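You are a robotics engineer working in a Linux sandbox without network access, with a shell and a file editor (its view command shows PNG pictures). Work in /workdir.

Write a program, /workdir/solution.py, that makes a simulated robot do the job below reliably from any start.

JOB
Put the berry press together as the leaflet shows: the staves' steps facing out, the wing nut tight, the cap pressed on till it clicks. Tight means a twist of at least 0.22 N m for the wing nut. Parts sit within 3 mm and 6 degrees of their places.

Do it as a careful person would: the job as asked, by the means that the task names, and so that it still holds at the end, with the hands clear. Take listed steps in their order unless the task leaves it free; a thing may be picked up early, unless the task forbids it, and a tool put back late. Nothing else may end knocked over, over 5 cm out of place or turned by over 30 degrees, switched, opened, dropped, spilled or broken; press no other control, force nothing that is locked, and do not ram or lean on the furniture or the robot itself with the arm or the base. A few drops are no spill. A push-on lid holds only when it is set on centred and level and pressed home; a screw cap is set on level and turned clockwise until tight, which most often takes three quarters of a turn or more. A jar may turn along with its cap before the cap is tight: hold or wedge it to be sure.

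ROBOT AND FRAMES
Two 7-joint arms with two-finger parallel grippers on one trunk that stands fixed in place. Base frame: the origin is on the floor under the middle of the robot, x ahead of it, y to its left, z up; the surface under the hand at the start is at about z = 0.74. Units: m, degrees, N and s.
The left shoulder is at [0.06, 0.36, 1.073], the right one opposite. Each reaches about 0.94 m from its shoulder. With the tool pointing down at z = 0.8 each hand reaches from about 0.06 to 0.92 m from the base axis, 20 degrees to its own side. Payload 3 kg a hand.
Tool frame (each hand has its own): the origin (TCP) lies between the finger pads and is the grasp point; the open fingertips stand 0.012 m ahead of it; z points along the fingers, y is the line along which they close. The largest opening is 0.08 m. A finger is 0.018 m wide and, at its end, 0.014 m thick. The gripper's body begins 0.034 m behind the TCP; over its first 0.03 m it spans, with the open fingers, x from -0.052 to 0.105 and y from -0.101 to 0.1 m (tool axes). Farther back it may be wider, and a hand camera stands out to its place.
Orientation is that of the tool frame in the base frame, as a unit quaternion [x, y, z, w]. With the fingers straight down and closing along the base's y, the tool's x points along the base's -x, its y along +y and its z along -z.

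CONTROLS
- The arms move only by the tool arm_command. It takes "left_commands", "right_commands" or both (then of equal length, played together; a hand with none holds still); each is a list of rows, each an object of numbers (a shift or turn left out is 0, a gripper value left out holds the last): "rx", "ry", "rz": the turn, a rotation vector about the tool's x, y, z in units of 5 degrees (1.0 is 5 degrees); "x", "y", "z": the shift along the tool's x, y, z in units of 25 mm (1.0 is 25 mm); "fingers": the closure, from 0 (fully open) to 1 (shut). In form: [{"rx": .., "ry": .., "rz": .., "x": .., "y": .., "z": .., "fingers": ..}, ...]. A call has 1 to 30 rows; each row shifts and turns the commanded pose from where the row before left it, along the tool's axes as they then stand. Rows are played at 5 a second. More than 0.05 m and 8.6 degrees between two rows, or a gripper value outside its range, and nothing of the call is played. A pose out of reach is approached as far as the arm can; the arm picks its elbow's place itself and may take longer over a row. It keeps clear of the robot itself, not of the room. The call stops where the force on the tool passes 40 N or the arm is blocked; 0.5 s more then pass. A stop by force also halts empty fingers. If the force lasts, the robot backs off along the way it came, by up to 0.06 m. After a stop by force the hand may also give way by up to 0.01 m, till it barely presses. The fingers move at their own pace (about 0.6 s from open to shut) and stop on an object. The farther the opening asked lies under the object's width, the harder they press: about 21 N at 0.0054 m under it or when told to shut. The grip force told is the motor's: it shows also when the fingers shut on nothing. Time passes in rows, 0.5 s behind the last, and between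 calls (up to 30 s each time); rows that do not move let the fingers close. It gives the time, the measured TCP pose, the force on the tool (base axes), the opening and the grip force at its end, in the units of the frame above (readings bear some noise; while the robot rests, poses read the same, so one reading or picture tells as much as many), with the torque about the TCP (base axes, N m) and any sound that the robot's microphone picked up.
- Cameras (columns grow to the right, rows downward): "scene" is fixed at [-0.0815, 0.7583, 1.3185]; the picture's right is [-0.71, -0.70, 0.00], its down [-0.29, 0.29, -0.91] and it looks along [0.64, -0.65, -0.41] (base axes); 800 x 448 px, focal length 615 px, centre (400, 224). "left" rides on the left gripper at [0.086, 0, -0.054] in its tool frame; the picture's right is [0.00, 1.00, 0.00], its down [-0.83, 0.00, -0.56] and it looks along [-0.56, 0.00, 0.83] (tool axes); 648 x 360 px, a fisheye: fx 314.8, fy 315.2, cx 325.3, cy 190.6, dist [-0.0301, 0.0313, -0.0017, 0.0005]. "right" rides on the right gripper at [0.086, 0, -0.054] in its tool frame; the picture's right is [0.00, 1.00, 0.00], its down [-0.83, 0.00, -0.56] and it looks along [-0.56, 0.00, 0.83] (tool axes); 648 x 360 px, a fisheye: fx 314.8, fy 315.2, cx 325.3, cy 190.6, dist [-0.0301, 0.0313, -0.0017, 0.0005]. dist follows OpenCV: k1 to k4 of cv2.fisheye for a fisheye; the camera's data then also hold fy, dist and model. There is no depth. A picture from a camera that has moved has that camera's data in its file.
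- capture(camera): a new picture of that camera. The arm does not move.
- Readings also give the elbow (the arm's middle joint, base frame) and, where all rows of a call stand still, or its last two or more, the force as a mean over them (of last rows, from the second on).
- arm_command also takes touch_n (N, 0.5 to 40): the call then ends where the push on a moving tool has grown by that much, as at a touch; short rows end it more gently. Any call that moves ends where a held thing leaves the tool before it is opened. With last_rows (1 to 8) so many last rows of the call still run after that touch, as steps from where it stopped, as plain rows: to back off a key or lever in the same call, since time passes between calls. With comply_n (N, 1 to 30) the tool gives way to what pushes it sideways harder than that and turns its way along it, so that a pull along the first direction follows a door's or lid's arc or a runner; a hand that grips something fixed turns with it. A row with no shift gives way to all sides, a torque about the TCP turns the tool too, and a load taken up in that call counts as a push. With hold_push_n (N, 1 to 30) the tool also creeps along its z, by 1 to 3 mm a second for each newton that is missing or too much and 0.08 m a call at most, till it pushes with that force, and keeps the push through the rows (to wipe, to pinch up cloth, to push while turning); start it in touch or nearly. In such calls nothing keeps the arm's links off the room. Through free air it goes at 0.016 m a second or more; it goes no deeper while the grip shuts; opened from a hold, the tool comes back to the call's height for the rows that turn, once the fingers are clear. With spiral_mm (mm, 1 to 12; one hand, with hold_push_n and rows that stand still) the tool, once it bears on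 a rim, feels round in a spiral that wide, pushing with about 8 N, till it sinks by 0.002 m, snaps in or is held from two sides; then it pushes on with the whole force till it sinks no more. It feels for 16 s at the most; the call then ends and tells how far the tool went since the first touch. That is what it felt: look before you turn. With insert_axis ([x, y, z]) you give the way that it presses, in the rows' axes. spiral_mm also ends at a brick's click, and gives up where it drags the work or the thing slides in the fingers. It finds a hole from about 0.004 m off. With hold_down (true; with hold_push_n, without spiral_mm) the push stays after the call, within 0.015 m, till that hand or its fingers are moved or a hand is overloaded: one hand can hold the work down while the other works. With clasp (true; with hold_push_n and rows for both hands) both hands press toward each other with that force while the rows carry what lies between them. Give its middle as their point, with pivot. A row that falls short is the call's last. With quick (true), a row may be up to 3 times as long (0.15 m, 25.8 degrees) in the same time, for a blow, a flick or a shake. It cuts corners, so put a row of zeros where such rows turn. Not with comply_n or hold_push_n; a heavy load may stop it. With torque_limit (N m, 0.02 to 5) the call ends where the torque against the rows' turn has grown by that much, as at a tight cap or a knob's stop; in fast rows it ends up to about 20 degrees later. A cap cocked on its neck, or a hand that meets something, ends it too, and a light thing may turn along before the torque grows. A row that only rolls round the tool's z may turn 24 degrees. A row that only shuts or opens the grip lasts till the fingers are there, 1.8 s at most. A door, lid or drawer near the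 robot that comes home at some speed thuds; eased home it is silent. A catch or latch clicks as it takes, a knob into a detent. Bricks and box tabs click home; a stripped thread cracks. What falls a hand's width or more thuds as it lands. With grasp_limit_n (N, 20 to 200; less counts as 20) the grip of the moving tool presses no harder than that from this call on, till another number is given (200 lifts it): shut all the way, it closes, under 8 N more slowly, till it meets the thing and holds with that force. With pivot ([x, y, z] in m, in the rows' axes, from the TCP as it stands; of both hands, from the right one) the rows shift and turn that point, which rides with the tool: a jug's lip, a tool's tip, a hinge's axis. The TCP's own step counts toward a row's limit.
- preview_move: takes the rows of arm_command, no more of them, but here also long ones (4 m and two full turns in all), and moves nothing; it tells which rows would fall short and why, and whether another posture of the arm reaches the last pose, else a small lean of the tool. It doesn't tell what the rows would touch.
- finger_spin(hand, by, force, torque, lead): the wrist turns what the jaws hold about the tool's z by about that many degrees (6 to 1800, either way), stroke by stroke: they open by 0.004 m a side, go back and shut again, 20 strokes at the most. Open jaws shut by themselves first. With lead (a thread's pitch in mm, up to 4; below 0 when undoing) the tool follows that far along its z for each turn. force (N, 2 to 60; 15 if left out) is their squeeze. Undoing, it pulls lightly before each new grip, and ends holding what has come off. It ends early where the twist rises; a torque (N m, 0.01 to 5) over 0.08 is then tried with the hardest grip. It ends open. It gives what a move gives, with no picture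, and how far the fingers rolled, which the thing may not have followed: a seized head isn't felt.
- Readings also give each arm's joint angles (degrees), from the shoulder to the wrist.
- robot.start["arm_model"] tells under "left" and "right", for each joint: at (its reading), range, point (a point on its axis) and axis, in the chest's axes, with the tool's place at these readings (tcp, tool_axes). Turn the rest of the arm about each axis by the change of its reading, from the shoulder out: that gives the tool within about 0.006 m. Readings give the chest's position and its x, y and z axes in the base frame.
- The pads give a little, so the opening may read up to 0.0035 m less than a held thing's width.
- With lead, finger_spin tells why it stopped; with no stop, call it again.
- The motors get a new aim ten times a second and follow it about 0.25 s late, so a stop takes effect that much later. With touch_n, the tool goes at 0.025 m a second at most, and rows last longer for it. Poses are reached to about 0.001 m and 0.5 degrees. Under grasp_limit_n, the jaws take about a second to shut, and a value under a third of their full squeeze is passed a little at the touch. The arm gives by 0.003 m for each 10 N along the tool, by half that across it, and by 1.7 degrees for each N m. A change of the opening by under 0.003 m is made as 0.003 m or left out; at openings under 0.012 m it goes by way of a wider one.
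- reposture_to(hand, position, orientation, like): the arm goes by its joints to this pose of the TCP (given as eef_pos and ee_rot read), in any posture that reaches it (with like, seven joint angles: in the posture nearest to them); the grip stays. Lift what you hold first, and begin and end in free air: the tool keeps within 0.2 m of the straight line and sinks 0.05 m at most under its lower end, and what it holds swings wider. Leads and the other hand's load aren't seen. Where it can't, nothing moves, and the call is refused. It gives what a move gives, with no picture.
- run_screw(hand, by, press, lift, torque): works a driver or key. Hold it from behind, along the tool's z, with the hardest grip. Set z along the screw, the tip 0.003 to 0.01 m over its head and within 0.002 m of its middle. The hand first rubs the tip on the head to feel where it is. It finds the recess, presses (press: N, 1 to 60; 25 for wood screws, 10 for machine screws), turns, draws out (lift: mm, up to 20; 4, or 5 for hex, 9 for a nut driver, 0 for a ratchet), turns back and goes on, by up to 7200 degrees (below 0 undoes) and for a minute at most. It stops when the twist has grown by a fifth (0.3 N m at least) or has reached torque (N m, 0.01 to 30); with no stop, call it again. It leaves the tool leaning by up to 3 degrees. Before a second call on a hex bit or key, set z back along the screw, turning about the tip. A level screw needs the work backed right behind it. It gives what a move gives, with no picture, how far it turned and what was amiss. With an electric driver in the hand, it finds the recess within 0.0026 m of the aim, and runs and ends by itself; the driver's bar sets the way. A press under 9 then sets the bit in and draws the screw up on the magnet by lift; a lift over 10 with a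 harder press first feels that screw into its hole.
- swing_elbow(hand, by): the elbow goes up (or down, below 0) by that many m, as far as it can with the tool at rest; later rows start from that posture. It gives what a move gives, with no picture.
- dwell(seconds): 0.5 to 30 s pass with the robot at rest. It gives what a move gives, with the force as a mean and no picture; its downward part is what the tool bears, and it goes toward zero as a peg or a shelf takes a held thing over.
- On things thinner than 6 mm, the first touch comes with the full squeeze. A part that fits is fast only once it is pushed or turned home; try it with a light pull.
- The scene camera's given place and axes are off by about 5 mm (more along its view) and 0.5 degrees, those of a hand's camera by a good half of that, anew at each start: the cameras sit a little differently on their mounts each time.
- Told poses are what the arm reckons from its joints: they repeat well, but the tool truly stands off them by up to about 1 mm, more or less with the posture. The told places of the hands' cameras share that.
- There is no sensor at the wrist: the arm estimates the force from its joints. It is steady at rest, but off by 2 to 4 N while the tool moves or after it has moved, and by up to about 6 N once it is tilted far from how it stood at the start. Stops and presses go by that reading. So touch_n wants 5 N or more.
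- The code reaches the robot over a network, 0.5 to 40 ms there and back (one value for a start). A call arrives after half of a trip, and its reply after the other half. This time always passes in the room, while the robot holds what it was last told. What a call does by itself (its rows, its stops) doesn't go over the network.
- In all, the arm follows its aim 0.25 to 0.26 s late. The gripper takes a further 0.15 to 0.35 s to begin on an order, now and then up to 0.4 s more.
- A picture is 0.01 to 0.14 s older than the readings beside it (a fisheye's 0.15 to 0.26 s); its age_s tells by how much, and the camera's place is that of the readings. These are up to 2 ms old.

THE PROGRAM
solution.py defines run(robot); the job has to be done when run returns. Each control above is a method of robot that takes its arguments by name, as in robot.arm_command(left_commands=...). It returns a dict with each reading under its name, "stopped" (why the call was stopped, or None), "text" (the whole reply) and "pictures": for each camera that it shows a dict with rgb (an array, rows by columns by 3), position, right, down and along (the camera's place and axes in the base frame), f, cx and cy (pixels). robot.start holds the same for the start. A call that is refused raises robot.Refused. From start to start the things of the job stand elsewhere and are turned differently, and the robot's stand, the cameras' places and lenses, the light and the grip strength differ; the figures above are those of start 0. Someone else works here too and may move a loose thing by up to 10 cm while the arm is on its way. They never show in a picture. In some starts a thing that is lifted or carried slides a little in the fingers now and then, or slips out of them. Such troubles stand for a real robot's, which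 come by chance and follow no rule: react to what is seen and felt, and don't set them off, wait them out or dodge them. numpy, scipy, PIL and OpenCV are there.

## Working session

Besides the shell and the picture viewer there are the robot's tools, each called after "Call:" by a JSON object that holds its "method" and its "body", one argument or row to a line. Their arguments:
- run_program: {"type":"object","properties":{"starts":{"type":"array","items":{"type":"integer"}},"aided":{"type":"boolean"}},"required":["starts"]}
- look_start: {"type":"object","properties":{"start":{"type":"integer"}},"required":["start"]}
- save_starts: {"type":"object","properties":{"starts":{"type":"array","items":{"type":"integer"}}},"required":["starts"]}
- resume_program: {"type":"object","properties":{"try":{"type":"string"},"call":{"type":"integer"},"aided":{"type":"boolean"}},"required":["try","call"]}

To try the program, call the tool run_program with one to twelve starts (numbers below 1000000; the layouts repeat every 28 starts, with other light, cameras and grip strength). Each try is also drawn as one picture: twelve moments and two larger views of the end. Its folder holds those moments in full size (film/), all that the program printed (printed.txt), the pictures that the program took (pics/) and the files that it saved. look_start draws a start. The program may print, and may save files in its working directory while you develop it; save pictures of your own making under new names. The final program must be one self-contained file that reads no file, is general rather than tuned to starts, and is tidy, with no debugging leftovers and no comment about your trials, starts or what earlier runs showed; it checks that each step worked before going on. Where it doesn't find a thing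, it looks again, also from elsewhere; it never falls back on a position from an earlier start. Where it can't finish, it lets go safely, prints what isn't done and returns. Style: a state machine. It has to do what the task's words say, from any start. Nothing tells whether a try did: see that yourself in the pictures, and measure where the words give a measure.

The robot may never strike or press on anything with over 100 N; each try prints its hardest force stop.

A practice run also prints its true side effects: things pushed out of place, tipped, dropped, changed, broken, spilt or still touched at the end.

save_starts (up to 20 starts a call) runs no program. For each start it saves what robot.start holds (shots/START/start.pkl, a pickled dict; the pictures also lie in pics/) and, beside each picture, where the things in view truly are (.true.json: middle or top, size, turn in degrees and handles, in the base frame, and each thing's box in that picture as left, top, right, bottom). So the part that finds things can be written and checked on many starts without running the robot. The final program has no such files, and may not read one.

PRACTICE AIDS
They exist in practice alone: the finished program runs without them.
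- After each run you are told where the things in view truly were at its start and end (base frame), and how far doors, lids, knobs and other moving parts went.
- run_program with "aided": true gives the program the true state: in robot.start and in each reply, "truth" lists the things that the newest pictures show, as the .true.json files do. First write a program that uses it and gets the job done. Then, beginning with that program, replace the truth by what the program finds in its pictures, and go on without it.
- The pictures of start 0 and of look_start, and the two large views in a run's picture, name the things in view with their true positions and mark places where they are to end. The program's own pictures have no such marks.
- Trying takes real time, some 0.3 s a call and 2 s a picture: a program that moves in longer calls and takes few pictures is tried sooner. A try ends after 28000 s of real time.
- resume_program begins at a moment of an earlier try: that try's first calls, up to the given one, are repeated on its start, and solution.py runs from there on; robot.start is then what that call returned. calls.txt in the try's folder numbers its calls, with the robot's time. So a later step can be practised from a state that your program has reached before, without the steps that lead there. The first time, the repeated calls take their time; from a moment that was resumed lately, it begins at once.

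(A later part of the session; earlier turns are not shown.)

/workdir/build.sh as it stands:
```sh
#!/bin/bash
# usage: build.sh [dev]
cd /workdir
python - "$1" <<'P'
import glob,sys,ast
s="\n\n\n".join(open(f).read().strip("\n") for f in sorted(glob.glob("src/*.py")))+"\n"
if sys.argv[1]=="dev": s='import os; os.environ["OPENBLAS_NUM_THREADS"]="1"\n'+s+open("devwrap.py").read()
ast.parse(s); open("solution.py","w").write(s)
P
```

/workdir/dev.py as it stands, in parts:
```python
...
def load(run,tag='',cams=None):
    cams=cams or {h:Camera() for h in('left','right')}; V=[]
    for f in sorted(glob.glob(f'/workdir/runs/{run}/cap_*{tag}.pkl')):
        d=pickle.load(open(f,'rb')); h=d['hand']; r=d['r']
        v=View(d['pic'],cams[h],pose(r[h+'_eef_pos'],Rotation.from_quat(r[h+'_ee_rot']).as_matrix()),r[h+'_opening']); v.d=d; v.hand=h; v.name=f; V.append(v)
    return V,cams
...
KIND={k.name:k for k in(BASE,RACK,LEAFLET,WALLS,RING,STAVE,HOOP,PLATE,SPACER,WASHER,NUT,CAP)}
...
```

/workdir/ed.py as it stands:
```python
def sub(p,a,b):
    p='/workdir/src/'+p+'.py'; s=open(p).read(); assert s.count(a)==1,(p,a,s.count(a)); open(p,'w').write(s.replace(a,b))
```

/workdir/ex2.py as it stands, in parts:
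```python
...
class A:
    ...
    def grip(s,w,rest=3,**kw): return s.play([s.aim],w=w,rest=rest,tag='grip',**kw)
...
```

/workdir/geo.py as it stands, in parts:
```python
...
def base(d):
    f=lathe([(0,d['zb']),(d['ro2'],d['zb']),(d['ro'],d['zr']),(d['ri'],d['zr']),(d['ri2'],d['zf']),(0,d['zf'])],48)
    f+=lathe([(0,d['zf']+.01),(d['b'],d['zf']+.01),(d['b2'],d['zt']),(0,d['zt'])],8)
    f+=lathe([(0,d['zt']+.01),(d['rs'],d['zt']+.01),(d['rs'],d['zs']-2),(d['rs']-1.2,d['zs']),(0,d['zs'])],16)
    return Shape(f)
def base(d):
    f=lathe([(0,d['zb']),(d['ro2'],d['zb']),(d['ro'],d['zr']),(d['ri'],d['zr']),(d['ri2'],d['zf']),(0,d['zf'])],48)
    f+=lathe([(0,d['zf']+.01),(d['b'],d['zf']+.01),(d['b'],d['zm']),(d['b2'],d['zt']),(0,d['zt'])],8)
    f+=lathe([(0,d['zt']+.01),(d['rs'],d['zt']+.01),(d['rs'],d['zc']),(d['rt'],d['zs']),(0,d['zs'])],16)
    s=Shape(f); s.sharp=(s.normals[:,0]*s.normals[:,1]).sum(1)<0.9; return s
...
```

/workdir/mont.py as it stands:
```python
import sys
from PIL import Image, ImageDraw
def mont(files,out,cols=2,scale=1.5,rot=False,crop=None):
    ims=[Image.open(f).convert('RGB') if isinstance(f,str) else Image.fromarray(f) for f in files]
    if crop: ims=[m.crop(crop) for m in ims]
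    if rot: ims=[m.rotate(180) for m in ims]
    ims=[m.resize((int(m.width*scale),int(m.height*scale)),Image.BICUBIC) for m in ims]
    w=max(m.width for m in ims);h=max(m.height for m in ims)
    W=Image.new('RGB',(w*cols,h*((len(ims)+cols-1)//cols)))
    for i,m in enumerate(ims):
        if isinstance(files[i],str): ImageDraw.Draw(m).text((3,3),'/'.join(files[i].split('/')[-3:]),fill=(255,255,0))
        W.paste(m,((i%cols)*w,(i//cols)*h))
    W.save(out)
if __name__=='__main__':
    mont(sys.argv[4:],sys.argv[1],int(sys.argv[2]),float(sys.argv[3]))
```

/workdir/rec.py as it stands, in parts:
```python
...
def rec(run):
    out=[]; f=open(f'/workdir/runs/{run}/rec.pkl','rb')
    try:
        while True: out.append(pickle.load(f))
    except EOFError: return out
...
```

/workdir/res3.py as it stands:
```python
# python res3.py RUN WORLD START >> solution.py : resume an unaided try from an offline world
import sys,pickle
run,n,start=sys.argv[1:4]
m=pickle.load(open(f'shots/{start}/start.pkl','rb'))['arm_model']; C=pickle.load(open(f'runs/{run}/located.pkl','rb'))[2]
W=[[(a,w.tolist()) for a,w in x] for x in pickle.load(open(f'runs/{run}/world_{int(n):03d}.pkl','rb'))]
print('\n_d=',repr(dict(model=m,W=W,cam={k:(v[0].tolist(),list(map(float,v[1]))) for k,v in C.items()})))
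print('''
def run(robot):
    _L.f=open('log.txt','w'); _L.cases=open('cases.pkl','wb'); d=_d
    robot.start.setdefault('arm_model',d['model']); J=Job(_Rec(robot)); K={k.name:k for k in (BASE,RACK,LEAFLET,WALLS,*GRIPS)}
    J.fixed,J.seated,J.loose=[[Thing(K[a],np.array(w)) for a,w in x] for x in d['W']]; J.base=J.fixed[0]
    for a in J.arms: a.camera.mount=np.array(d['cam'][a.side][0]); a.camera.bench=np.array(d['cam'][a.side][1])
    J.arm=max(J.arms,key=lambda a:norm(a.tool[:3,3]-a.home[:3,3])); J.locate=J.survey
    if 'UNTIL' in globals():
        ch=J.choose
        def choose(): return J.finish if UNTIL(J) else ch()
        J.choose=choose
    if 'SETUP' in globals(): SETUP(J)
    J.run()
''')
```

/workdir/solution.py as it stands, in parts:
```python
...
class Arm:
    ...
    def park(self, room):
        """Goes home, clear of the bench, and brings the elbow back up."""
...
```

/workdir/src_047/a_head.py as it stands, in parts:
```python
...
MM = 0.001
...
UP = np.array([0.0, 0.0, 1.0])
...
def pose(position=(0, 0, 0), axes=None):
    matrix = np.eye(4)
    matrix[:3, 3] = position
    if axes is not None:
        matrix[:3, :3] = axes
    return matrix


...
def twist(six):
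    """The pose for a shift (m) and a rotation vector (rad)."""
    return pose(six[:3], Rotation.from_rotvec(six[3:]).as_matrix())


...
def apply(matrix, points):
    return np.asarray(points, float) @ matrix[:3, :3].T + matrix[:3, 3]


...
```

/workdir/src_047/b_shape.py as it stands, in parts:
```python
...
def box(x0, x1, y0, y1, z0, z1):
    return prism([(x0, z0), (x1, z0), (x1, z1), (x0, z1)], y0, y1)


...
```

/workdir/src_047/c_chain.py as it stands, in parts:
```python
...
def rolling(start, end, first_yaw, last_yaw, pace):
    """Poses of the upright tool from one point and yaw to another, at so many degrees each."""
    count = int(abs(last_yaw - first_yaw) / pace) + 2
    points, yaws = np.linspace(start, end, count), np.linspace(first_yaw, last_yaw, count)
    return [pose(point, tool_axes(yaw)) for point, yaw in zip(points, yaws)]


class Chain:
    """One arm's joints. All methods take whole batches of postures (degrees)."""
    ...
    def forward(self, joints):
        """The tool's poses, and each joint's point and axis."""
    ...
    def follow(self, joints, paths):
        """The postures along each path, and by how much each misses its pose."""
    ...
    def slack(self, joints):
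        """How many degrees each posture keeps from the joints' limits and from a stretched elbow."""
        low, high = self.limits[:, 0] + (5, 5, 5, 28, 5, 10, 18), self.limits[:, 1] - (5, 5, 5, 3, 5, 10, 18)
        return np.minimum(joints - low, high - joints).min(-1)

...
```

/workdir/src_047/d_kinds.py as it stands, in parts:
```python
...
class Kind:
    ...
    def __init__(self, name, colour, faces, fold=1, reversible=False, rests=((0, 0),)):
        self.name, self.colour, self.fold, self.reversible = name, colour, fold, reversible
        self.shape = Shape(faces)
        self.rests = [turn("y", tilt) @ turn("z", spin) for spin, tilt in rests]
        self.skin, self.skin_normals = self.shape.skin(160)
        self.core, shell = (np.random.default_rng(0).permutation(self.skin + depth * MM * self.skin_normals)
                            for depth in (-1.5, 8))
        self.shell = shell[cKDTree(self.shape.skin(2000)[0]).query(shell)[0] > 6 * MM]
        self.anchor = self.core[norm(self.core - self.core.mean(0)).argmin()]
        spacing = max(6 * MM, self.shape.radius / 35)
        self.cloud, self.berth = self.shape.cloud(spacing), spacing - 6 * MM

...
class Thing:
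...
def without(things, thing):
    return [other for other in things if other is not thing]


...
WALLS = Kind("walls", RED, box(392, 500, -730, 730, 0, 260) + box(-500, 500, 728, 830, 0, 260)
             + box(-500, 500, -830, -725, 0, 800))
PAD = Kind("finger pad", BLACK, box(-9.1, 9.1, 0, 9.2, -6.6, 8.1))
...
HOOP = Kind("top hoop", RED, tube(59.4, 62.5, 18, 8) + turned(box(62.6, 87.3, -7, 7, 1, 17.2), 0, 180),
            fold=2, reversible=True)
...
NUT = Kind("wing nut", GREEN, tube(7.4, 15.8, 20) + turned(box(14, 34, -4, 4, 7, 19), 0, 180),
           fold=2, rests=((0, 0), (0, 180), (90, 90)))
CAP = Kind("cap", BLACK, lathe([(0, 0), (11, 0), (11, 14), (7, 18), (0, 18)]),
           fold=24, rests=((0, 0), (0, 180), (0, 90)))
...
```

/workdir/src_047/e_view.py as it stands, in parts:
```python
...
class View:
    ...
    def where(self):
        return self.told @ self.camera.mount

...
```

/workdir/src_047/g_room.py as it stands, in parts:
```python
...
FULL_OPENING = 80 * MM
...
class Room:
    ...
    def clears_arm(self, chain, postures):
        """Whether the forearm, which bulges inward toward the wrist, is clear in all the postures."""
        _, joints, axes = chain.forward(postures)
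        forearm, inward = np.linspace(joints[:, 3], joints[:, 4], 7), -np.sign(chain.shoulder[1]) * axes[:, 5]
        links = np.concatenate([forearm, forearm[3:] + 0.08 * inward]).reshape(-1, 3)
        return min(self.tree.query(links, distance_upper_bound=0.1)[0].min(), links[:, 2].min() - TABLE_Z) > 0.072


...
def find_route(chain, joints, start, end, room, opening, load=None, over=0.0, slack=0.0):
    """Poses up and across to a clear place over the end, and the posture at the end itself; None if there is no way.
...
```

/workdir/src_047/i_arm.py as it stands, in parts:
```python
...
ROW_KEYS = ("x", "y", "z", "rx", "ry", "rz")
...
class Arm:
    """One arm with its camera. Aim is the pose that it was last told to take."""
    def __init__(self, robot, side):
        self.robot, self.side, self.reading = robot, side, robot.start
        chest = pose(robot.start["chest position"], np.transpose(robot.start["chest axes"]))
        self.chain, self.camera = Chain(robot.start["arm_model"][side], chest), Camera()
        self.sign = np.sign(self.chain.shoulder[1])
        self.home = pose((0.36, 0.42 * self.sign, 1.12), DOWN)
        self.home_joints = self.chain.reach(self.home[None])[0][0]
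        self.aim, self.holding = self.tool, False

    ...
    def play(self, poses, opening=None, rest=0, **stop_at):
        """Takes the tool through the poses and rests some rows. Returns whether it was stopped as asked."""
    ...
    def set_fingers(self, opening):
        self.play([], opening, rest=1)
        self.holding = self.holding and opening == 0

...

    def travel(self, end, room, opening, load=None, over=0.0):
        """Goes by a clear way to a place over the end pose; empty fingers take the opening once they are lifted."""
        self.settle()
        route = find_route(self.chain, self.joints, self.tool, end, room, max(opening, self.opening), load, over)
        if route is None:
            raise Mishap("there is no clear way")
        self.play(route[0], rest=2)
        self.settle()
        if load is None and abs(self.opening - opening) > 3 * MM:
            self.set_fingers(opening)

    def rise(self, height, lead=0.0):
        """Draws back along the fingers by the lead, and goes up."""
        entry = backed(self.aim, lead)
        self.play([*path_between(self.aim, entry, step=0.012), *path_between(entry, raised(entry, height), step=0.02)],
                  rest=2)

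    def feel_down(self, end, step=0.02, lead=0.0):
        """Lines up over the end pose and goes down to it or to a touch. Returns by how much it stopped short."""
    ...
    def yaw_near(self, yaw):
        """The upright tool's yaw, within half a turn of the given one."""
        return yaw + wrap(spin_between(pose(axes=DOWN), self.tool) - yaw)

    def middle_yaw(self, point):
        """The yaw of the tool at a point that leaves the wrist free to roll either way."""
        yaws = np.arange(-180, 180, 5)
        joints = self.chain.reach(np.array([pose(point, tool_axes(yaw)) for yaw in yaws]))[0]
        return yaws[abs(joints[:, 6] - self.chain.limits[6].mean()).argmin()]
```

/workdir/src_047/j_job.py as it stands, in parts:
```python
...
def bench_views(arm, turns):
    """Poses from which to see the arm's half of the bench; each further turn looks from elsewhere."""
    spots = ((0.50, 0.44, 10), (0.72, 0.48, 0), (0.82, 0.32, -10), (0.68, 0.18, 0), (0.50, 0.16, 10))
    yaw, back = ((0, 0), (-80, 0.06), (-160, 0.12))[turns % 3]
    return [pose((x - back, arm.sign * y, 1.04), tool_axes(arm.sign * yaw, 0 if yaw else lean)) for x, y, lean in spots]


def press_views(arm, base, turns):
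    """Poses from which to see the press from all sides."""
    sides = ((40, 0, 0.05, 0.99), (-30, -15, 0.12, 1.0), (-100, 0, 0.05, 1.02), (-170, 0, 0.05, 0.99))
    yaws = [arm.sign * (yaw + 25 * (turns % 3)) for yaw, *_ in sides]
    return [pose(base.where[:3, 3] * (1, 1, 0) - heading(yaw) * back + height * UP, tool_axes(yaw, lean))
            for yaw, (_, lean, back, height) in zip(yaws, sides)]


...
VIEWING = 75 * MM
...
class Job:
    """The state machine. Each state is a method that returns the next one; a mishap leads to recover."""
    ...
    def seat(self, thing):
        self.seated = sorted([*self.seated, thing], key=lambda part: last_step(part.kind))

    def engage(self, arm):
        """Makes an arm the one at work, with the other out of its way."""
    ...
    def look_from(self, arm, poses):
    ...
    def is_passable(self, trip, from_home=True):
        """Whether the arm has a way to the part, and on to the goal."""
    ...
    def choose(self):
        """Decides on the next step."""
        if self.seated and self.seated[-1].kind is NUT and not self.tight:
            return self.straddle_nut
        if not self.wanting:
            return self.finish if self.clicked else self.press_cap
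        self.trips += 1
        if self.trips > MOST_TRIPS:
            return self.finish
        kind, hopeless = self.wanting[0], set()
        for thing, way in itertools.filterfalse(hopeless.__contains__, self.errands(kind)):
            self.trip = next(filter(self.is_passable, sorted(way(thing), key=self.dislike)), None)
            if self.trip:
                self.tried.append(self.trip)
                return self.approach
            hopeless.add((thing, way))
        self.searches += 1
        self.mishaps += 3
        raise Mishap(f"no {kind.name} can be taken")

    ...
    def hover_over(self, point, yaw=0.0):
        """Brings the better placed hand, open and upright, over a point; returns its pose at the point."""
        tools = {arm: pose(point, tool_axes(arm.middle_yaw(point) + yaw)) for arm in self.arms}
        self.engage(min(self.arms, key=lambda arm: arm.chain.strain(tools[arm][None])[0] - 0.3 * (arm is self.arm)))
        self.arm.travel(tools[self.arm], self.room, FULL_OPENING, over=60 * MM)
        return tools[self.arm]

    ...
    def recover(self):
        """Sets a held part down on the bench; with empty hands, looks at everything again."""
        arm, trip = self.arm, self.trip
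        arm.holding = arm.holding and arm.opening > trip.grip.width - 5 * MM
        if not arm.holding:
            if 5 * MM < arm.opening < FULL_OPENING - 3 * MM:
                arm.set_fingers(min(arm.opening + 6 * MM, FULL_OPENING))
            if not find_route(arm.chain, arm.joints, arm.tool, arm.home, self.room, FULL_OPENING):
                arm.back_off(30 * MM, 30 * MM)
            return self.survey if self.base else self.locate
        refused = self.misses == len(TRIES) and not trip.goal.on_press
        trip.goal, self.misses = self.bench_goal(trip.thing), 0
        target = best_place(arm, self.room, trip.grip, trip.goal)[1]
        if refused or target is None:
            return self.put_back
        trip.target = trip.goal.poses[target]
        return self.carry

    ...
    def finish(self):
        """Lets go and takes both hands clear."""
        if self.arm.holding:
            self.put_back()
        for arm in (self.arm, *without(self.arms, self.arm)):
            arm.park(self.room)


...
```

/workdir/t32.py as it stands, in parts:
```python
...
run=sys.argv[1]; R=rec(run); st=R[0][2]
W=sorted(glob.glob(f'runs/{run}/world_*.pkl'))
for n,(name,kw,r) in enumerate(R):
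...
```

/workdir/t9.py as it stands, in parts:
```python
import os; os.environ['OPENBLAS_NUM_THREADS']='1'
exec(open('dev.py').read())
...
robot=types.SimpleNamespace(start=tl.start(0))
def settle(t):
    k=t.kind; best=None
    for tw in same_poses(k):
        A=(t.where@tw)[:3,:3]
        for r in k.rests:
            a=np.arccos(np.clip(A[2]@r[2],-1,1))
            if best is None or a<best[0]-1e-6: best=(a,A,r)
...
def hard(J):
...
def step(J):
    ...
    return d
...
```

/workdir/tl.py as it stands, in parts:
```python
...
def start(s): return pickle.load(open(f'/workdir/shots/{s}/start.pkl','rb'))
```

```bash
cd /workdir; cat > t54.py <<'E'
import glob,numpy as np
from rec import rec
np.set_printoptions(suppress=True,precision=0,linewidth=250)
rows=[]
for f in sorted(glob.glob('runs/0[23]*/rec.pkl')):
    run=f.split('/')[1]
    try: R=rec(run)
    except Exception as e: continue
    if len(R)<250: continue
    out=[]
    for s,sg in (('left',1),('right',-1)):
        Q=np.array([r[s+'_joint angles'] for n,k,r in R if s+'_joint angles' in r]); E=np.array([r[s+'_elbow'] for n,k,r in R if s+'_elbow' in r])
        out.append(f"{s[0]} q3max {abs(Q[:,2]).max():4.0f} out {(E[:,1]*sg).max():.3f} xmin {E[:,0].min():.2f} zmin {E[:,2].min():.2f}")
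    pre=[]
    for i,(n,k,r) in enumerate(R):
        if n=='reposture_to':
            j=i-1
            while k['hand']+'_joint angles' not in R[j][2]: j-=1
            pre.append(int(R[j][2][k['hand']+'_joint angles'][2]))
    print(run,len(R),*out,pre)
E
python t54.py | tail -45
```

```text
023_start30 866 l q3max   41 out 0.488 xmin -0.12 zmin 1.10 r q3max   37 out 0.435 xmin -0.12 zmin 1.11 [14, 23, -20, -20, -17, -16, -17, -13, -18, -15, -17, -16, -17, -14, -18, -15, -17, -28, -16, -14]
023_start32 1214 l q3max   56 out 0.484 xmin -0.12 zmin 1.08 r q3max   58 out 0.514 xmin -0.12 zmin 1.10 [-14, 30, -26, -19, 31, -20, -14, -32, -16, 36, -15, -18, -26, 16, 12, -25, -26, -25]
024_start32 473 l q3max   59 out 0.454 xmin -0.12 zmin 1.08 r q3max   42 out 0.408 xmin -0.12 zmin 1.10 [-15, 30, 14, 15, -15, 30, -15, 18, -15, -23]
024_start38 452 l q3max   61 out 0.504 xmin -0.12 zmin 1.12 r q3max   54 out 0.461 xmin -0.12 zmin 1.09 [14, 30, -17, -13, -14, -20, -14]
024_start50 1230 l q3max   53 out 0.440 xmin -0.12 zmin 1.12 r q3max   37 out 0.410 xmin -0.12 zmin 1.13 [16, 13, -15, -15, 13, -15, -16, 17, -15, -15, 17, -15, -15, 17, -15, -15, 18, -15, -15, 17, -15, -15, 17, -13, -15, 12, -15, -15, 17, -15, -15, 17, -15, -15, 18, -15, -15, 11]
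027_start31 414 l q3max   49 out 0.430 xmin -0.12 zmin 1.14 r q3max   38 out 0.440 xmin -0.11 zmin 1.14 [-16, 32, 11, 13, -19, -16]
027_start33 412 l q3max   44 out 0.435 xmin -0.12 zmin 1.17 r q3max   45 out 0.447 xmin -0.12 zmin 1.17 [13, 25, 13, -19]
027_start35 742 l q3max   49 out 0.433 xmin -0.12 zmin 1.03 r q3max   38 out 0.411 xmin -0.12 zmin 1.09 [-13, 30, 11, -19, -15, -15, -13, -15, -15, -15, -18, -15, -18, 18, 18]
027_start37 411 l q3max   49 out 0.418 xmin -0.12 zmin 1.12 r q3max   37 out 0.442 xmin -0.12 zmin 1.21 [-13, 31, -17]
027_start39 484 l q3max   48 out 0.481 xmin -0.12 zmin 1.12 r q3max   39 out 0.464 xmin -0.12 zmin 1.11 [-20, 32, -23, -27, -22, -25, -16]
027_start41 1237 l q3max   49 out 0.541 xmin -0.12 zmin 1.15 r q3max   41 out 0.470 xmin -0.12 zmin 1.12 [-16, 32, 26, -22, 11, 17, -16, -17, -18, -13, -18, -13, -18, -13, -18, -18, -25, -18, -13, -18, -13, -18, -13, -18, -13, -18, -18, -25, -18, -18, -25, -35, -13]
028_start43 1283 l q3max   57 out 0.497 xmin -0.12 zmin 1.09 r q3max  143 out 0.571 xmin -0.12 zmin 1.12 [-14, 28, -14, -21, -20, -15, -19, -16, 140, -15, -24, -14, -14, -14, -16, -17, -16, -29, -14, 17, -16, -16, -26]
028_start45 851 l q3max   40 out 0.442 xmin -0.12 zmin 1.12 r q3max   45 out 0.473 xmin -0.12 zmin 1.12 [16, -19, -20, 30, -26, -13, -13, -15, 33, -15, -19, -21]
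028_start46 1194 l q3max   49 out 0.476 xmin -0.12 zmin 1.05 r q3max   46 out 0.456 xmin -0.12 zmin 1.16 [-16, 32, -16, -15, -18, -13, -22, -23, -13, 27, -18, -16, 33, -13, 12, -13, -20, -14, -14, -26, -13, -20, -14, -13, -14]
028_start47 890 l q3max   53 out 0.481 xmin -0.12 zmin 1.06 r q3max   40 out 0.465 xmin -0.12 zmin 1.14 [15, -25, 21, -22, -16, -15, -15, -16, 33, -14, -16, -27, -24, -16]
028_start48 1149 l q3max   49 out 0.511 xmin -0.12 zmin 1.14 r q3max  140 out 0.575 xmin -0.12 zmin 1.17 [-18, 31, -15, 14, -14, -16, -15, -31, -16, -17, -14, -15, -22, -13, -14, -16, -14, -16, -21, -26, 15, -14, -28, -14, -16, 140]
028_start51 741 l q3max   37 out 0.421 xmin -0.12 zmin 1.12 r q3max   51 out 0.454 xmin -0.12 zmin 1.09 [14, 15, -16, -16, -13, 39, -16, -15, -16, -20, 16]
029_start53 712 l q3max   70 out 0.456 xmin -0.12 zmin 1.08 r q3max   40 out 0.467 xmin -0.12 zmin 1.10 [-25, -15, 11, -15, -15, -14, -25, -14, -23]
029_start54 387 l q3max   49 out 0.477 xmin -0.12 zmin 1.10 r q3max   35 out 0.415 xmin -0.12 zmin 1.18 [-13, 32, 16, -27, -16]
029_start56 611 l q3max   38 out 0.461 xmin -0.12 zmin 1.16 r q3max   35 out 0.509 xmin -0.12 zmin 1.12 [14, 16, -31, -16, -24, -16]
029_start57 1135 l q3max   40 out 0.467 xmin -0.12 zmin 1.06 r q3max   50 out 0.465 xmin -0.12 zmin 1.09 [-14, 16, 11, -25, -13, 13, -13, -13, -13, 18, -13, -14, -16, -25, 13, 11, -16, -19, -13, -16, -16]
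029_start62 773 l q3max   49 out 0.451 xmin -0.12 zmin 1.06 r q3max   41 out 0.472 xmin -0.12 zmin 1.09 [-19, 31, -26, -13, -14, -15, -14, -18, 23, 16, -16, -16, -22]
029_start64 945 l q3max   48 out 0.419 xmin -0.12 zmin 1.10 r q3max   47 out 0.501 xmin -0.12 zmin 1.08 [-17, 32, -16, -16, 14, -16, -16, -16, -16, 12, -16, -16, 12, -16, -16, -16, -16, 11, -30, -18, -13]
030_start68 656 l q3max  142 out 0.565 xmin -0.12 zmin 1.07 r q3max   52 out 0.467 xmin -0.12 zmin 1.10 [-13, 28, -20, -16, -25, -20, 34, 141, -20]
030_start70 479 l q3max   35 out 0.481 xmin -0.12 zmin 1.12 r q3max   44 out 0.440 xmin -0.12 zmin 1.13 [19, 16, -16, -17, -17, -27, -20, -20, -15, -13]
030_start72 529 l q3max   49 out 0.512 xmin -0.12 zmin 1.04 r q3max   40 out 0.467 xmin -0.12 zmin 1.10 [-14, 32, 14, -32, -16, -25, -17, 14, -19]
030_start77 377 l q3max   56 out 0.417 xmin -0.12 zmin 1.07 r q3max   47 out 0.383 xmin -0.12 zmin 1.17 [16, 19, 18, 26, 23]
030_start80 381 l q3max   49 out 0.469 xmin -0.12 zmin 1.11 r q3max   44 out 0.459 xmin -0.12 zmin 1.13 [-13, 31, 21, 10, -13, -25, 18]
030_start83 419 l q3max   50 out 0.423 xmin -0.12 zmin 1.11 r q3max   43 out 0.469 xmin -0.12 zmin 1.16 [-18, 31, 11, 28, -14]
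031_start103 473 l q3max   31 out 0.468 xmin -0.12 zmin 1.06 r q3max   34 out 0.421 xmin -0.12 zmin 1.14 [14, -25, -17]
031_start109 683 l q3max  141 out 0.578 xmin -0.12 zmin 1.10 r q3max   50 out 0.473 xmin -0.12 zmin 1.17 [19, -15, -16, -21, -15, 140, -15, -24, -13, -15]
031_start111 1052 l q3max  144 out 0.568 xmin -0.12 zmin 1.10 r q3max   44 out 0.464 xmin -0.12 zmin 1.19 [-16, 31, -16, 17, 29, -14, -14, -14, -14, -14, -15, -14, -14, 141, -26, -13, -16, -24]
031_start85 439 l q3max   42 out 0.464 xmin -0.12 zmin 1.10 r q3max   51 out 0.423 xmin -0.12 zmin 1.06 [11, 25, -16, -13, -18]
031_start92 526 l q3max   48 out 0.410 xmin -0.12 zmin 1.10 r q3max   35 out 0.516 xmin -0.12 zmin 1.08 [-15, 31, -15, -32, -18, -15, -14]
031_start96 788 l q3max  141 out 0.566 xmin -0.12 zmin 1.06 r q3max   36 out 0.418 xmin -0.12 zmin 1.10 [-17, -16, 20, -16, -16, 20, -15, -16, 25, 141, -23]
032_start114 1321 l q3max   76 out 0.457 xmin -0.12 zmin 1.10 r q3max   41 out 0.491 xmin -0.12 zmin 1.11 [14, 13, -17, -20, -17, -17, -17, -18, -18, -21, -17, -17, 29, -16, -17, -26, -21, -17, -13, -20, -28]
032_start115 705 l q3max   48 out 0.457 xmin -0.12 zmin 1.14 r q3max   30 out 0.423 xmin -0.12 zmin 1.15 [-17, 31, 12, 11, -14, -13, -14, -14, -23, -16, -15, -14, -17]
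032_start116 504 l q3max   65 out 0.451 xmin -0.12 zmin 1.09 r q3max   41 out 0.413 xmin -0.12 zmin 1.09 [-19, 31, 17, 26, -22, 15, -19]
032_start117 837 l q3max   60 out 0.501 xmin -0.12 zmin 1.09 r q3max   62 out 0.507 xmin -0.12 zmin 1.18 [-13, 28, 25, -17, -16, -15, 12, -16, 24, -14, -16, -14, -20, -16, -18, -21, -20]
032_start118 2165 l q3max   49 out 0.470 xmin -0.12 zmin 1.10 r q3max   46 out 0.473 xmin -0.12 zmin 1.15 [-15, 32, 13, -16, -16, -16, -15, -17, -18, -14, -14, 14, -16, -15, -17, -18, 12, -18, -25, 11, -16, -15, -25, -25, -26, -26, -26, -25, -25, -25, -26, -14, -25, -15, -14]
032_start119 673 l q3max   50 out 0.497 xmin -0.12 zmin 1.04 r q3max   34 out 0.433 xmin -0.12 zmin 1.08 [-14, 30, -19, -16, -15, -15, 11, -15, -30, 25, -19, -18]
033_start85 513 l q3max   56 out 0.486 xmin -0.12 zmin 1.15 r q3max   47 out 0.461 xmin -0.12 zmin 1.18 [12, -23, -21, -16, -21, -14, -16, -19, -14, -14, -18]
036_start85 363 l q3max   65 out 0.455 xmin -0.12 zmin 1.10 r q3max   54 out 0.415 xmin -0.12 zmin 1.18 [-14, -16, -16, 12, 26, -16, -15, 34, -16, -17, -16]
```

```bash
cd /workdir; ./build.sh dev; python res3.py 048_start225 999 215 >> solution.py; cat >> solution.py <<'E'
def SETUP(J):
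    J.tight=True; J.arm=J.arms[1]; a=J.arm
    def probe():
        for by in (0.3,0.1):
            try:
                a.reading=J.robot.swing_elbow(hand='right',by=by); print(a.reading['text'][:300].replace('\n',' | '),a.reading['stopped'],a.joints,a.reading['right_elbow'],a.reading['right_eef_pos'],a.reading['right_ee_rot'],a.reading['clock'])
            except J.robot.Refused as e: print('refused',e)
        a.aim=a.tool; a.park(J.room); print(a.joints)
        try:
            a.reading=J.robot.swing_elbow(hand='right',by=.3); print(a.reading['text'][:300].replace('\n',' | '),a.reading['stopped'],a.joints,a.reading['right_elbow'])
        except J.robot.Refused as e: print('refused',e)
    J.locate=probe
E
```

```text
(no output)
```

Call:
{"method": "resume_program", "body": {
  "try": "runs/048_start225",
  "call": 552
}}

```text
start 225: the program ran to its end; ended at 1345 s after 5 calls; force stops 0; side effects: none; picture: runs/050_start225/film.png
truly, at the start (base frame, m): socket ring middle [0.452, 0.011, 0.752], turned -157.0 degrees; oak stave middle [0.865, 0.441, 0.787], turned -163.0 degrees; oak stave middle [0.565, 0.192, 0.787], turned 115.0 degrees; oak stave middle [0.725, 0.21, 0.787], turned -28.0 degrees; oak stave middle [0.78, 0.194, 0.787], turned 120.0 degrees; oak stave middle [0.649, 0.342, 0.787], turned -88.0 degrees; oak stave middle [0.587, 0.299, 0.787], turned -108.0 degrees; oak stave middle [0.586, 0.465, 0.787], turned 58.0 degrees; oak stave middle [0.823, 0.12, 0.787], turned 115.0 degrees; top hoop middle [0.733, -0.16, 0.749], turned 158.0 degrees; pressing plate middle [0.426, 0.319, 0.766], turned 80.0 degrees; spacer block middle [0.516, 0.448, 0.752], turned 26.0 degrees; spacer block middle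 [0.716, 0.521, 0.752], turned 16.0 degrees; thrust washer middle [0.757, -0.354, 0.744], turned 32.0 degrees; wing nut middle [0.82, 0.011, 0.75], turned 17.0 degrees; spindle cap middle [0.6, -0.372, 0.749], turned 98.0 degrees
truly, at the end (base frame, m): socket ring middle [0.68, 0.1, 0.787], turned -135.0 degrees; oak stave middle [0.641, 0.061, 0.826], turned -135.0 degrees; oak stave middle [0.625, 0.101, 0.826], turned 180.0 degrees; oak stave middle [0.719, 0.061, 0.826], turned -45.0 degrees; oak stave middle [0.72, 0.139, 0.826], turned 45.0 degrees; oak stave middle [0.736, 0.1, 0.826], turned 0.0 degrees; oak stave middle [0.68, 0.044, 0.827], turned -91.0 degrees; oak stave middle [0.681, 0.156, 0.826], turned 90.0 degrees; oak stave middle [0.641, 0.14, 0.826], turned 135.0 degrees; top hoop middle [0.679, 0.1, 0.861], turned 89.0 degrees; pressing plate middle [0.68, 0.1, 0.809], turned 22.0 degrees; spacer block middle [0.681, 0.099, 0.847], turned -3.0 degrees; spacer block middle [0.68, 0.1, 0.871], turned 0.0 degrees; thrust washer middle [0.68, 0.1, 0.887], turned 33.0 degrees; wing nut middle [0.68, 0.1, 0.901], turned 101.0 degrees; spindle cap middle [0.68, 0.1, 0.924], turned -66.0 degrees
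clock: 1338.2 | left_eef_pos: [0.3596, 0.4201, 1.1201] | left_ee_rot: [-0.001, 1.0, 0.001, -0.001] | left_wrist_force: [-0.4, -1.4, 0.2] | left_torque: [0.14, 0.06, 0.18] | left_opening: 0.0802 | left_grasp_force: 0.0 | left_joint angles: [-9.4, -46.9, -1.4, 152.2, -1.2, 74.8, -10.0] | left_elbow: [-0.112, 0.334, 1 None [ 12.8  38.9  23.3  88.5  40.9  39.  -90.8] [0.3039, -0.271, 1.271] [0.6804, 0.0949, 0.9761] [0.655, -0.652, -0.271, -0.27] 1338.2
clock: 1339.1 | left_eef_pos: [0.3598, 0.4198, 1.1201] | left_ee_rot: [-0.001, 1.0, 0.001, -0.001] | left_wrist_force: [-0.8, -1.7, 0.2] | left_torque: [0.19, 0.01, 0.16] | left_opening: 0.0802 | left_grasp_force: 0.1 | left_joint angles: [-9.4, -46.9, -1.4, 152.2, -1.2, 74.8, -10.0] | left_elbow: [-0.112, 0.334, 1 None [ 12.8  38.9  23.3  88.4  40.7  39.  -90.6] [0.3039, -0.271, 1.271] [0.6804, 0.095, 0.9756] [0.655, -0.652, -0.271, -0.269] 1339.1
[-17.2 -47.5   4.9 152.6   3.7  74.5 -14.9]
clock: 1345.2 | left_eef_pos: [0.3597, 0.4199, 1.1201] | left_ee_rot: [-0.001, 1.0, 0.001, -0.001] | left_wrist_force: [0.0, -0.4, 0.4] | left_torque: [0.0, -0.03, 0.18] | left_opening: 0.0802 | left_grasp_force: 0.1 | left_joint angles: [-9.4, -46.9, -1.5, 152.2, -1.2, 74.8, -10.0] | left_elbow: [-0.112, 0.334, 1. None [-17.2 -47.5   4.9 152.6   3.7  74.5 -14.9] [-0.107, -0.3009, 1.347]
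NOT DONE: cap not clicked home
```

```bash
cd /workdir; sed -n 20,80p t9.py; cat dev.py; cat tl.py; cat ed.py; nproc
```

```text
    J.choose(); p=J.trip; t=p.thing; d=desc(p); J.loose=without(J.loose,t); J.seated=without(J.seated,t); t.where=p.target
    if p.goal and p.goal.on_press: J.seat(t); J.tried=[]
    else: J.loose.append(t); settle(t); hard(J)
    return d
def job(K):
    J=Job(robot); J.base=K[0]; J.fixed=K[:3]; J.loose=K[3:]; J.tight=True; return J
def dry(K,name,upto=0,brief=True):
    J=job(K); t0=time.time(); hard(J); out=[]
    while len(J.wanting)>upto and J.trips<25:
        try: d=step(J)
        except Mishap as m: out.append(f'STUCK {m} {[(t.middle*1000).round() for t in J.loose if t.kind is J.wanting[0]]}'); break
        if not brief or '-' in d[:5] or (J.trip.cost>6 and d[:3]!='soc'): out.append(d)
    print(name,J.trips,'|'.join(out),round(time.time()-t0),flush=True); return J
def wld(s): return [Thing(KIND[n],w) for n,w in pickle.load(open(f'/workdir/world{s}.pkl','rb'))[1]]
if __name__=='__main__':
  for s in sys.argv[1:]: dry(wld(s),s)
import glob,pickle,time,sys
for _f in sorted(glob.glob('/workdir/src/*.py')): exec(compile(open(_f).read(),_f,'exec'))
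np.set_printoptions(suppress=True,precision=2,linewidth=200)
from mont import mont
def load(run,tag='',cams=None):
    cams=cams or {h:Camera() for h in('left','right')}; V=[]
    for f in sorted(glob.glob(f'/workdir/runs/{run}/cap_*{tag}.pkl')):
        d=pickle.load(open(f,'rb')); h=d['hand']; r=d['r']
        v=View(d['pic'],cams[h],pose(r[h+'_eef_pos'],Rotation.from_quat(r[h+'_ee_rot']).as_matrix()),r[h+'_opening']); v.d=d; v.hand=h; v.name=f; V.append(v)
    return V,cams
PAL=np.array([(128,128,128),(0,0,255),(255,0,0),(255,160,0),(160,0,200),(255,255,0),(0,200,0)],float)
def labels(v): return (np.tensordot(v.colours.astype(np.float32)/255,PAL,(0,0))).clip(0,255).astype(np.uint8)
def draw(v,things,others=(),zoom=1,crop=False,fingers=True):
    im=cv2.resize(v.image.clip(0,255).astype(np.uint8),None,fx=zoom,fy=zoom,interpolation=cv2.INTER_CUBIC); ps=[]
    for t in things:
        o=Outline(v,t,[x for x in [*things,*others] if x is not t]+(v.fingers if fingers else []))
        if not len(o.points): continue
        p=np.round((v.project(apply(t.where,o.points))+.5)*zoom-.5).astype(int); ps.append(p); im[p[:,1],p[:,0]]=(0,255,255)
        if zoom>1: im[p[:,1]+1,p[:,0]]=im[p[:,1],p[:,0]+1]=(0,255,255)
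    if crop and ps:
        p=np.concatenate(ps); lo=np.maximum(p.min(0)-crop,0); hi=p.max(0)+crop; im=im[lo[1]:hi[1],lo[0]:hi[0]]
    return im
NAME={RING:'socket ring',STAVE:'oak stave',HOOP:'top hoop',PLATE:'pressing plate',SPACER:'spacer block',WASHER:'thrust washer',NUT:'wing nut',CAP:'spindle cap'}
def terr(t,T):
    c=[x for x in T if x['name']==NAME[t.kind]]
    if not c: return None
    x=min(c,key=lambda x:norm(np.array(x['centre'])-t.middle)); e=(t.middle-x['centre'])*1000
    dy=wrap(yaw_of(t.where)-x['yaw'],360/t.kind.fold) if t.kind.fold<20 else 0
    return e,dy,tilt_of(t.where)-x['tilt']
KIND={k.name:k for k in(BASE,RACK,LEAFLET,WALLS,RING,STAVE,HOOP,PLATE,SPACER,WASHER,NUT,CAP)}
def world(s):
    V,cams=load(f'022_start{s}'); m,W=pickle.load(open(f'/workdir/world{s}.pkl','rb'))
    for h in cams: cams[h].mount=m[h]
    T=list({(x['name'],tuple(x['centre'])):x for v in V for x in v.d['truth']}.values())
    return V,[Thing(KIND[n],w) for n,w in W],T
def from_truth(T):
    out=[]; K={v:k for k,v in NAME.items()}
    for x in T:
        k=K[x['name']]; R=turn('z',x['yaw'])
        if x['tilt']>45: R=turn('z',x['yaw'])@(turn('y',90) if x['centre'][2]<.75 else turn('y',90)@turn('z',90))
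        out.append(Thing(k,k.resting(R,*x['centre'][:2])))
    return out
import json,pickle,numpy as np
def truth(s):
    T={}
    for c in ['scene','left','right']:
        for t in json.load(open(f'/workdir/shots/{s}/pics/000_{c}.true.json'))['things']:
            T[(t['name'],tuple(t['centre']))]=t
    return list(T.values())
def start(s): return pickle.load(open(f'/workdir/shots/{s}/start.pkl','rb'))
def sub(p,a,b):
    p='/workdir/src/'+p+'.py'; s=open(p).read(); assert s.count(a)==1,(p,a,s.count(a)); open(p,'w').write(s.replace(a,b))
2
```

```bash
cd /workdir; python - <<'E'
from ed import sub
sub('d_kinds','+ box(-500, 500, -830, -725, 0, 800))','+ box(-1000, 500, -830, -725, 0, 800))')
sub('d_kinds','spacing = max(6 * MM, self.shape.radius / 35)','spacing = np.clip(self.shape.radius / 35, 6 * MM, 30 * MM)')
sub('c_chain','''        """How many degrees each posture keeps from the joints' limits and from a stretched elbow."""
        low, high = self.limits[:, 0] + (5, 5, 5, 28, 5, 10, 18), self.limits[:, 1] - (5, 5, 5, 3, 5, 10, 18)''',
'''        """How many degrees each posture keeps from the joints' limits, a stretched elbow and a flipped shoulder."""
        low, high = self.limits[:, 0] + (5, 5, 74, 28, 5, 10, 18), self.limits[:, 1] - (5, 5, 74, 3, 5, 10, 18)''')
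sub('g_room','''        """Whether the forearm, which bulges inward toward the wrist, is clear in all the postures."""
        _, joints, axes = chain.forward(postures)
        forearm, inward = np.linspace(joints[:, 3], joints[:, 4], 7), -np.sign(chain.shoulder[1]) * axes[:, 5]
        links = np.concatenate([forearm, forearm[3:] + 0.08 * inward]).reshape(-1, 3)''',
'''        """Whether the wide elbow and the forearm, which bulges inward by the wrist, are clear in all the postures."""
        _, joints, axes = chain.forward(postures)
        forearm, inward = np.linspace(joints[:, 3], joints[:, 4], 7), -np.sign(chain.shoulder[1]) * axes[:, 5]
        elbow = [joints[:, 3] + side * axes[:, 3] for side in (-0.075, 0.075)]
        links = np.concatenate([elbow, forearm, forearm[3:] + 0.08 * inward]).reshape(-1, 3)''')
sub('i_arm','''    def travel(self, end, room, opening, load=None, over=0.0):
        """Goes by a clear way to a place over the end pose; empty fingers take the opening once they are lifted."""
        self.settle()
        route = find_route(self.chain, self.joints, self.tool, end, room, max(opening, self.opening), load, over)
        if route is None:''','''    def route_to(self, *way):
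        """A route from here, if need be once the elbow is swung up; None if there is none."""
        route = find_route(self.chain, self.joints, self.tool, *way)
        if route is None:
            self.reading = self.robot.swing_elbow(hand=self.side, by=0.3)
            route = find_route(self.chain, self.joints, self.tool, *way)
        return route

    def travel(self, end, room, opening, load=None, over=0.0):
        """Goes by a clear way to a place over the end pose; empty fingers take the opening once they are lifted."""
        route = self.route_to(end, room, max(opening, self.opening), load, over)
        self.settle()
        if route is None:''')
sub('j_job','if not find_route(arm.chain, arm.joints, arm.tool, arm.home, self.room, FULL_OPENING):','if not arm.route_to(arm.home, self.room, FULL_OPENING):')
E
cat > kin.py <<'E'
# kinematic dry run of whole jobs: python kin.py SRCDIR k n
import os,sys; os.environ['OPENBLAS_NUM_THREADS']='1'
SRC=sys.argv[1]
exec(open('dev.py').read().replace('/workdir/src/',f'/workdir/{SRC}/'))
exec('\n'.join(open('t9.py').read().split("if __name__")[0].split('\n')[2:]))
np.set_printoptions(suppress=True,precision=0,linewidth=250)
class Fake:
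    class Refused(Exception): pass
    def __init__(s,start):
        s.start=start; chest=pose(start["chest position"], np.transpose(start["chest axes"]))
        s.c={h:Chain(start['arm_model'][h],chest) for h in('left','right')}; s.q={h:np.array(start[h+'_joint angles']) for h in s.c}
        s.aim={h:s.c[h].forward(s.q[h][None])[0][0] for h in s.c}; s.op={h:.08 for h in s.c}; s.gap=(9,''); s.swings=0; s.q3=0; s.slack=(99,''); s.state=''; s.start={**start,**s.read()}
    def read(s):
        r={'stopped':None,'heard':'click'}
        for h in s.c:
            r[h+'_joint angles']=s.q[h]; r[h+'_eef_pos']=s.aim[h][:3,3]; r[h+'_ee_rot']=Rotation.from_matrix(s.aim[h][:3,:3]).as_quat(); r[h+'_opening']=s.op[h]
        return r
    def note(s,h,P):
        s.q[h]=P[-1]; s.q3=max(s.q3,abs(P[:,2]).max()); c=s.c[h]
        s.slack=min(s.slack,(np.minimum(P-c.limits[:,0],c.limits[:,1]-P).min(),s.state))
        if h=='right':
            _,j,a=c.forward(P); y=(j[:,3,1]-.06*abs(a[:,3,1])-.06).min(); s.gap=min(s.gap,(y-s.wall,s.state))
    def arm_command(s,left_commands=None,right_commands=None,**kw):
        h='left' if left_commands else 'right'; T=[]
        for r in left_commands or right_commands:
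            v=np.array([r.get(k,0) for k in ROW_KEYS]); s.aim[h]=s.aim[h]@twist(np.r_[v[:3]*.025,np.radians(v[3:]*5)]); T.append(s.aim[h])
            if 'fingers' in r: s.op[h]=.08*(1-r['fingers'])
        s.note(h,s.c[h].follow(s.q[h][None],np.array(T)[None])[0][0]); return s.read()
    def swing_elbow(s,hand,by):
        c=s.c[hand]; q=s.q[hand][None]; s.swings+=1; P=[q[0]]; z=lambda q:c.forward(q)[1][:,3,2]
        for _ in range(80):
            Q=np.repeat(q,2,0); pull=np.array([[3.],[-3.]])*np.array([-1,0,1,0,0,0,0]); T=np.repeat(s.aim[hand][None],2,0)
            Q,_=c.step(Q,T,pull); Q,_=c.step(Q,T); k=z(Q).argmax()
            if z(Q)[k]<z(q)[0]+2e-4: break
            q=Q[k:k+1]; P.append(q[0])
        s.note(hand,np.array(P)); return s.read()
    def reposture_to(s,hand,position,orientation,like):
        s.note(hand,np.linspace(s.q[hand],like,20)); s.aim[hand]=s.c[hand].forward(np.array([like]))[0][0]; return s.read()
Arm.look=lambda a:None
def whole(W,name,start):
    R=Fake(start); J=Job(R); J.fixed,J.seated,J.loose=[[Thing(KIND[a],np.array(w)) for a,w in x] for x in W]; J.base=J.fixed[0]; J.tight=True
    R.wall=J.base.where[1,3]-.725; hard(J); out=[]; cost=0; nv=[]; t0=time.time()
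    def survey(k):
        R.state='survey'; J.searches=k; J.survey(); nv.append(len(J.views)); J.searches=0
    R.state='locate'; F,L=J.fixed,J.loose; J.fixed,J.loose=[],[]
    for a in J.arms: J.look_from(a,bench_views(a,0))
    for a in J.arms[::-1]: J.look_from(a,press_views(a,J.base,0))
    J.fixed,J.loose=F,L
    while J.wanting and J.trips<25:
        try:
            R.state='choose'; J.choose(); p=J.trip; a=p.arm; t=p.thing; cost+=p.cost; R.state='approach '+t.kind.name
            J.engage(a)
            if not J.is_passable(p,False): a.park(J.room)
            a.travel(p.entry,J.room,p.grip.opening,over=VIEWING); a.feel_down(p.pick,lead=p.grip.lead)
            J.loose=without(J.loose,t); R.state='carry '+t.kind.name
            if p.goal:
                a.set_fingers(p.grip.width)
                try: a.travel(p.over_target,J.room,p.grip.width,p.load); a.feel_down(p.target@p.grip.tool); a.set_fingers(p.grip.opening); a.rise(.045)
                except Mishap: J.loose.append(t); raise
            t.where=p.target
            if p.goal and p.goal.on_press:
                J.seat(t); J.tried=[]
                if t.kind in (HOOP,NUT,CAP):
                    R.state='hover'; pt=apply(J.base.where,.18*UP); tool=J.hover_over(pt); a=J.arm
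                    if t.kind is NUT:
                        a.feel_down(tool); m=a.middle_yaw(pt)
                        for _ in range(6): a.play(rolling(pt,pt,a.yaw_near(m),m+90,8)); a.play(rolling(pt,pt,m+90,m-90,8))
                        a.rise(.045)
                if J.trips in (4,11): survey(J.trips%3)
            else: J.loose.append(t); settle(t); hard(J); survey(0)
        except Mishap as m:
            out.append(f'{R.state}: {m}')
            if len(out)>3: break
            try: survey(0)
            except Mishap as m: out.append(f'survey {m}')
    R.state='finish'
    try: J.finish()
    except Mishap as m: out.append(f'finish {m}')
    print(name,f'y{J.base.where[1,3]:.2f} trips{J.trips} cost{cost:.1f} gap{R.gap[0]*1000:.0f}({R.gap[1]}) q3 {R.q3:.0f} lim{R.slack[0]:.0f}({R.slack[1]}) swings{R.swings} views{nv}',out,round(time.time()-t0),flush=True)
if __name__=='__main__':
    seen={}
    for d in sorted(glob.glob('runs/0[23]*')):
        f=sorted(glob.glob(d+'/world_*.pkl'),key=lambda p:int(p.split('_')[-1][:-4]))
        if f and 30<int(f[0].split('_')[-1][:-4])<80:
            W=pickle.load(open(f[0],'rb'))
            if not W[1] and len(W[2])==17: seen[int(d.split('start')[1])%28]=W
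    k,n=map(int,sys.argv[2:4]); print(sorted(seen))
    for s in sorted(seen)[k::n]: whole(seen[s],s,tl.start(s))
E
(python kin.py src 0 1 > o1.txt 2>&1 &) ; (python kin.py src_047 0 1 > o2.txt 2>&1 &); sleep 400; cat o1.txt o2.txt
```

```text
[0, 1, 2, 3, 4, 5, 6, 7, 8, 9, 10, 11, 12, 13, 14, 15, 16, 17, 18, 19, 20, 21, 22, 23, 24, 25, 26, 27]
0 y0.05 trips16 cost41.5 gap88(survey) q3 49 lim14(approach stave) swings0 views[18, 16] [] 94
1 y0.10 trips17 cost53.1 gap35(finish) q3 60 lim13(approach pressing plate) swings0 views[18, 17, 16] [] 84
2 y0.10 trips16 cost47.1 gap56(hover) q3 39 lim15(survey) swings0 views[17, 16] [] 82
3 y-0.05 trips16 cost40.4 gap251(survey) q3 42 lim14(approach spacer) swings0 views[17, 16] [] 77
[0, 1, 2, 3, 4, 5, 6, 7, 8, 9, 10, 11, 12, 13, 14, 15, 16, 17, 18, 19, 20, 21, 22, 23, 24, 25, 26, 27]
0 y0.05 trips16 cost41.2 gap88(survey) q3 51 lim14(approach stave) swings0 views[17, 16] [] 93
1 y0.10 trips17 cost53.1 gap35(finish) q3 60 lim13(approach pressing plate) swings0 views[18, 17, 16] [] 85
2 y0.10 trips16 cost47.1 gap56(hover) q3 39 lim15(survey) swings0 views[17, 16] [] 79
3 y-0.05 trips16 cost40.4 gap251(survey) q3 42 lim14(approach spacer) swings0 views[17, 16] [] 75
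```

```bash
cd /workdir; (while pgrep -f kin.py >/dev/null; do sleep 10; done; true) & sleep 575; wc -l o1.txt
```

```text
10 o1.txt
```

```bash
cd /workdir; for i in $(seq 1 300); do [ $(wc -l < o1.txt) -ge 29 ] && [ $(wc -l < o2.txt) -ge 29 ] && break; sleep 10; done; echo new; cat o1.txt; echo old; cat o2.txt
```

```text
Still running in the background as job /tmp/bash_jobs.1000/41ac70bf2af4 (pid 12216).
```

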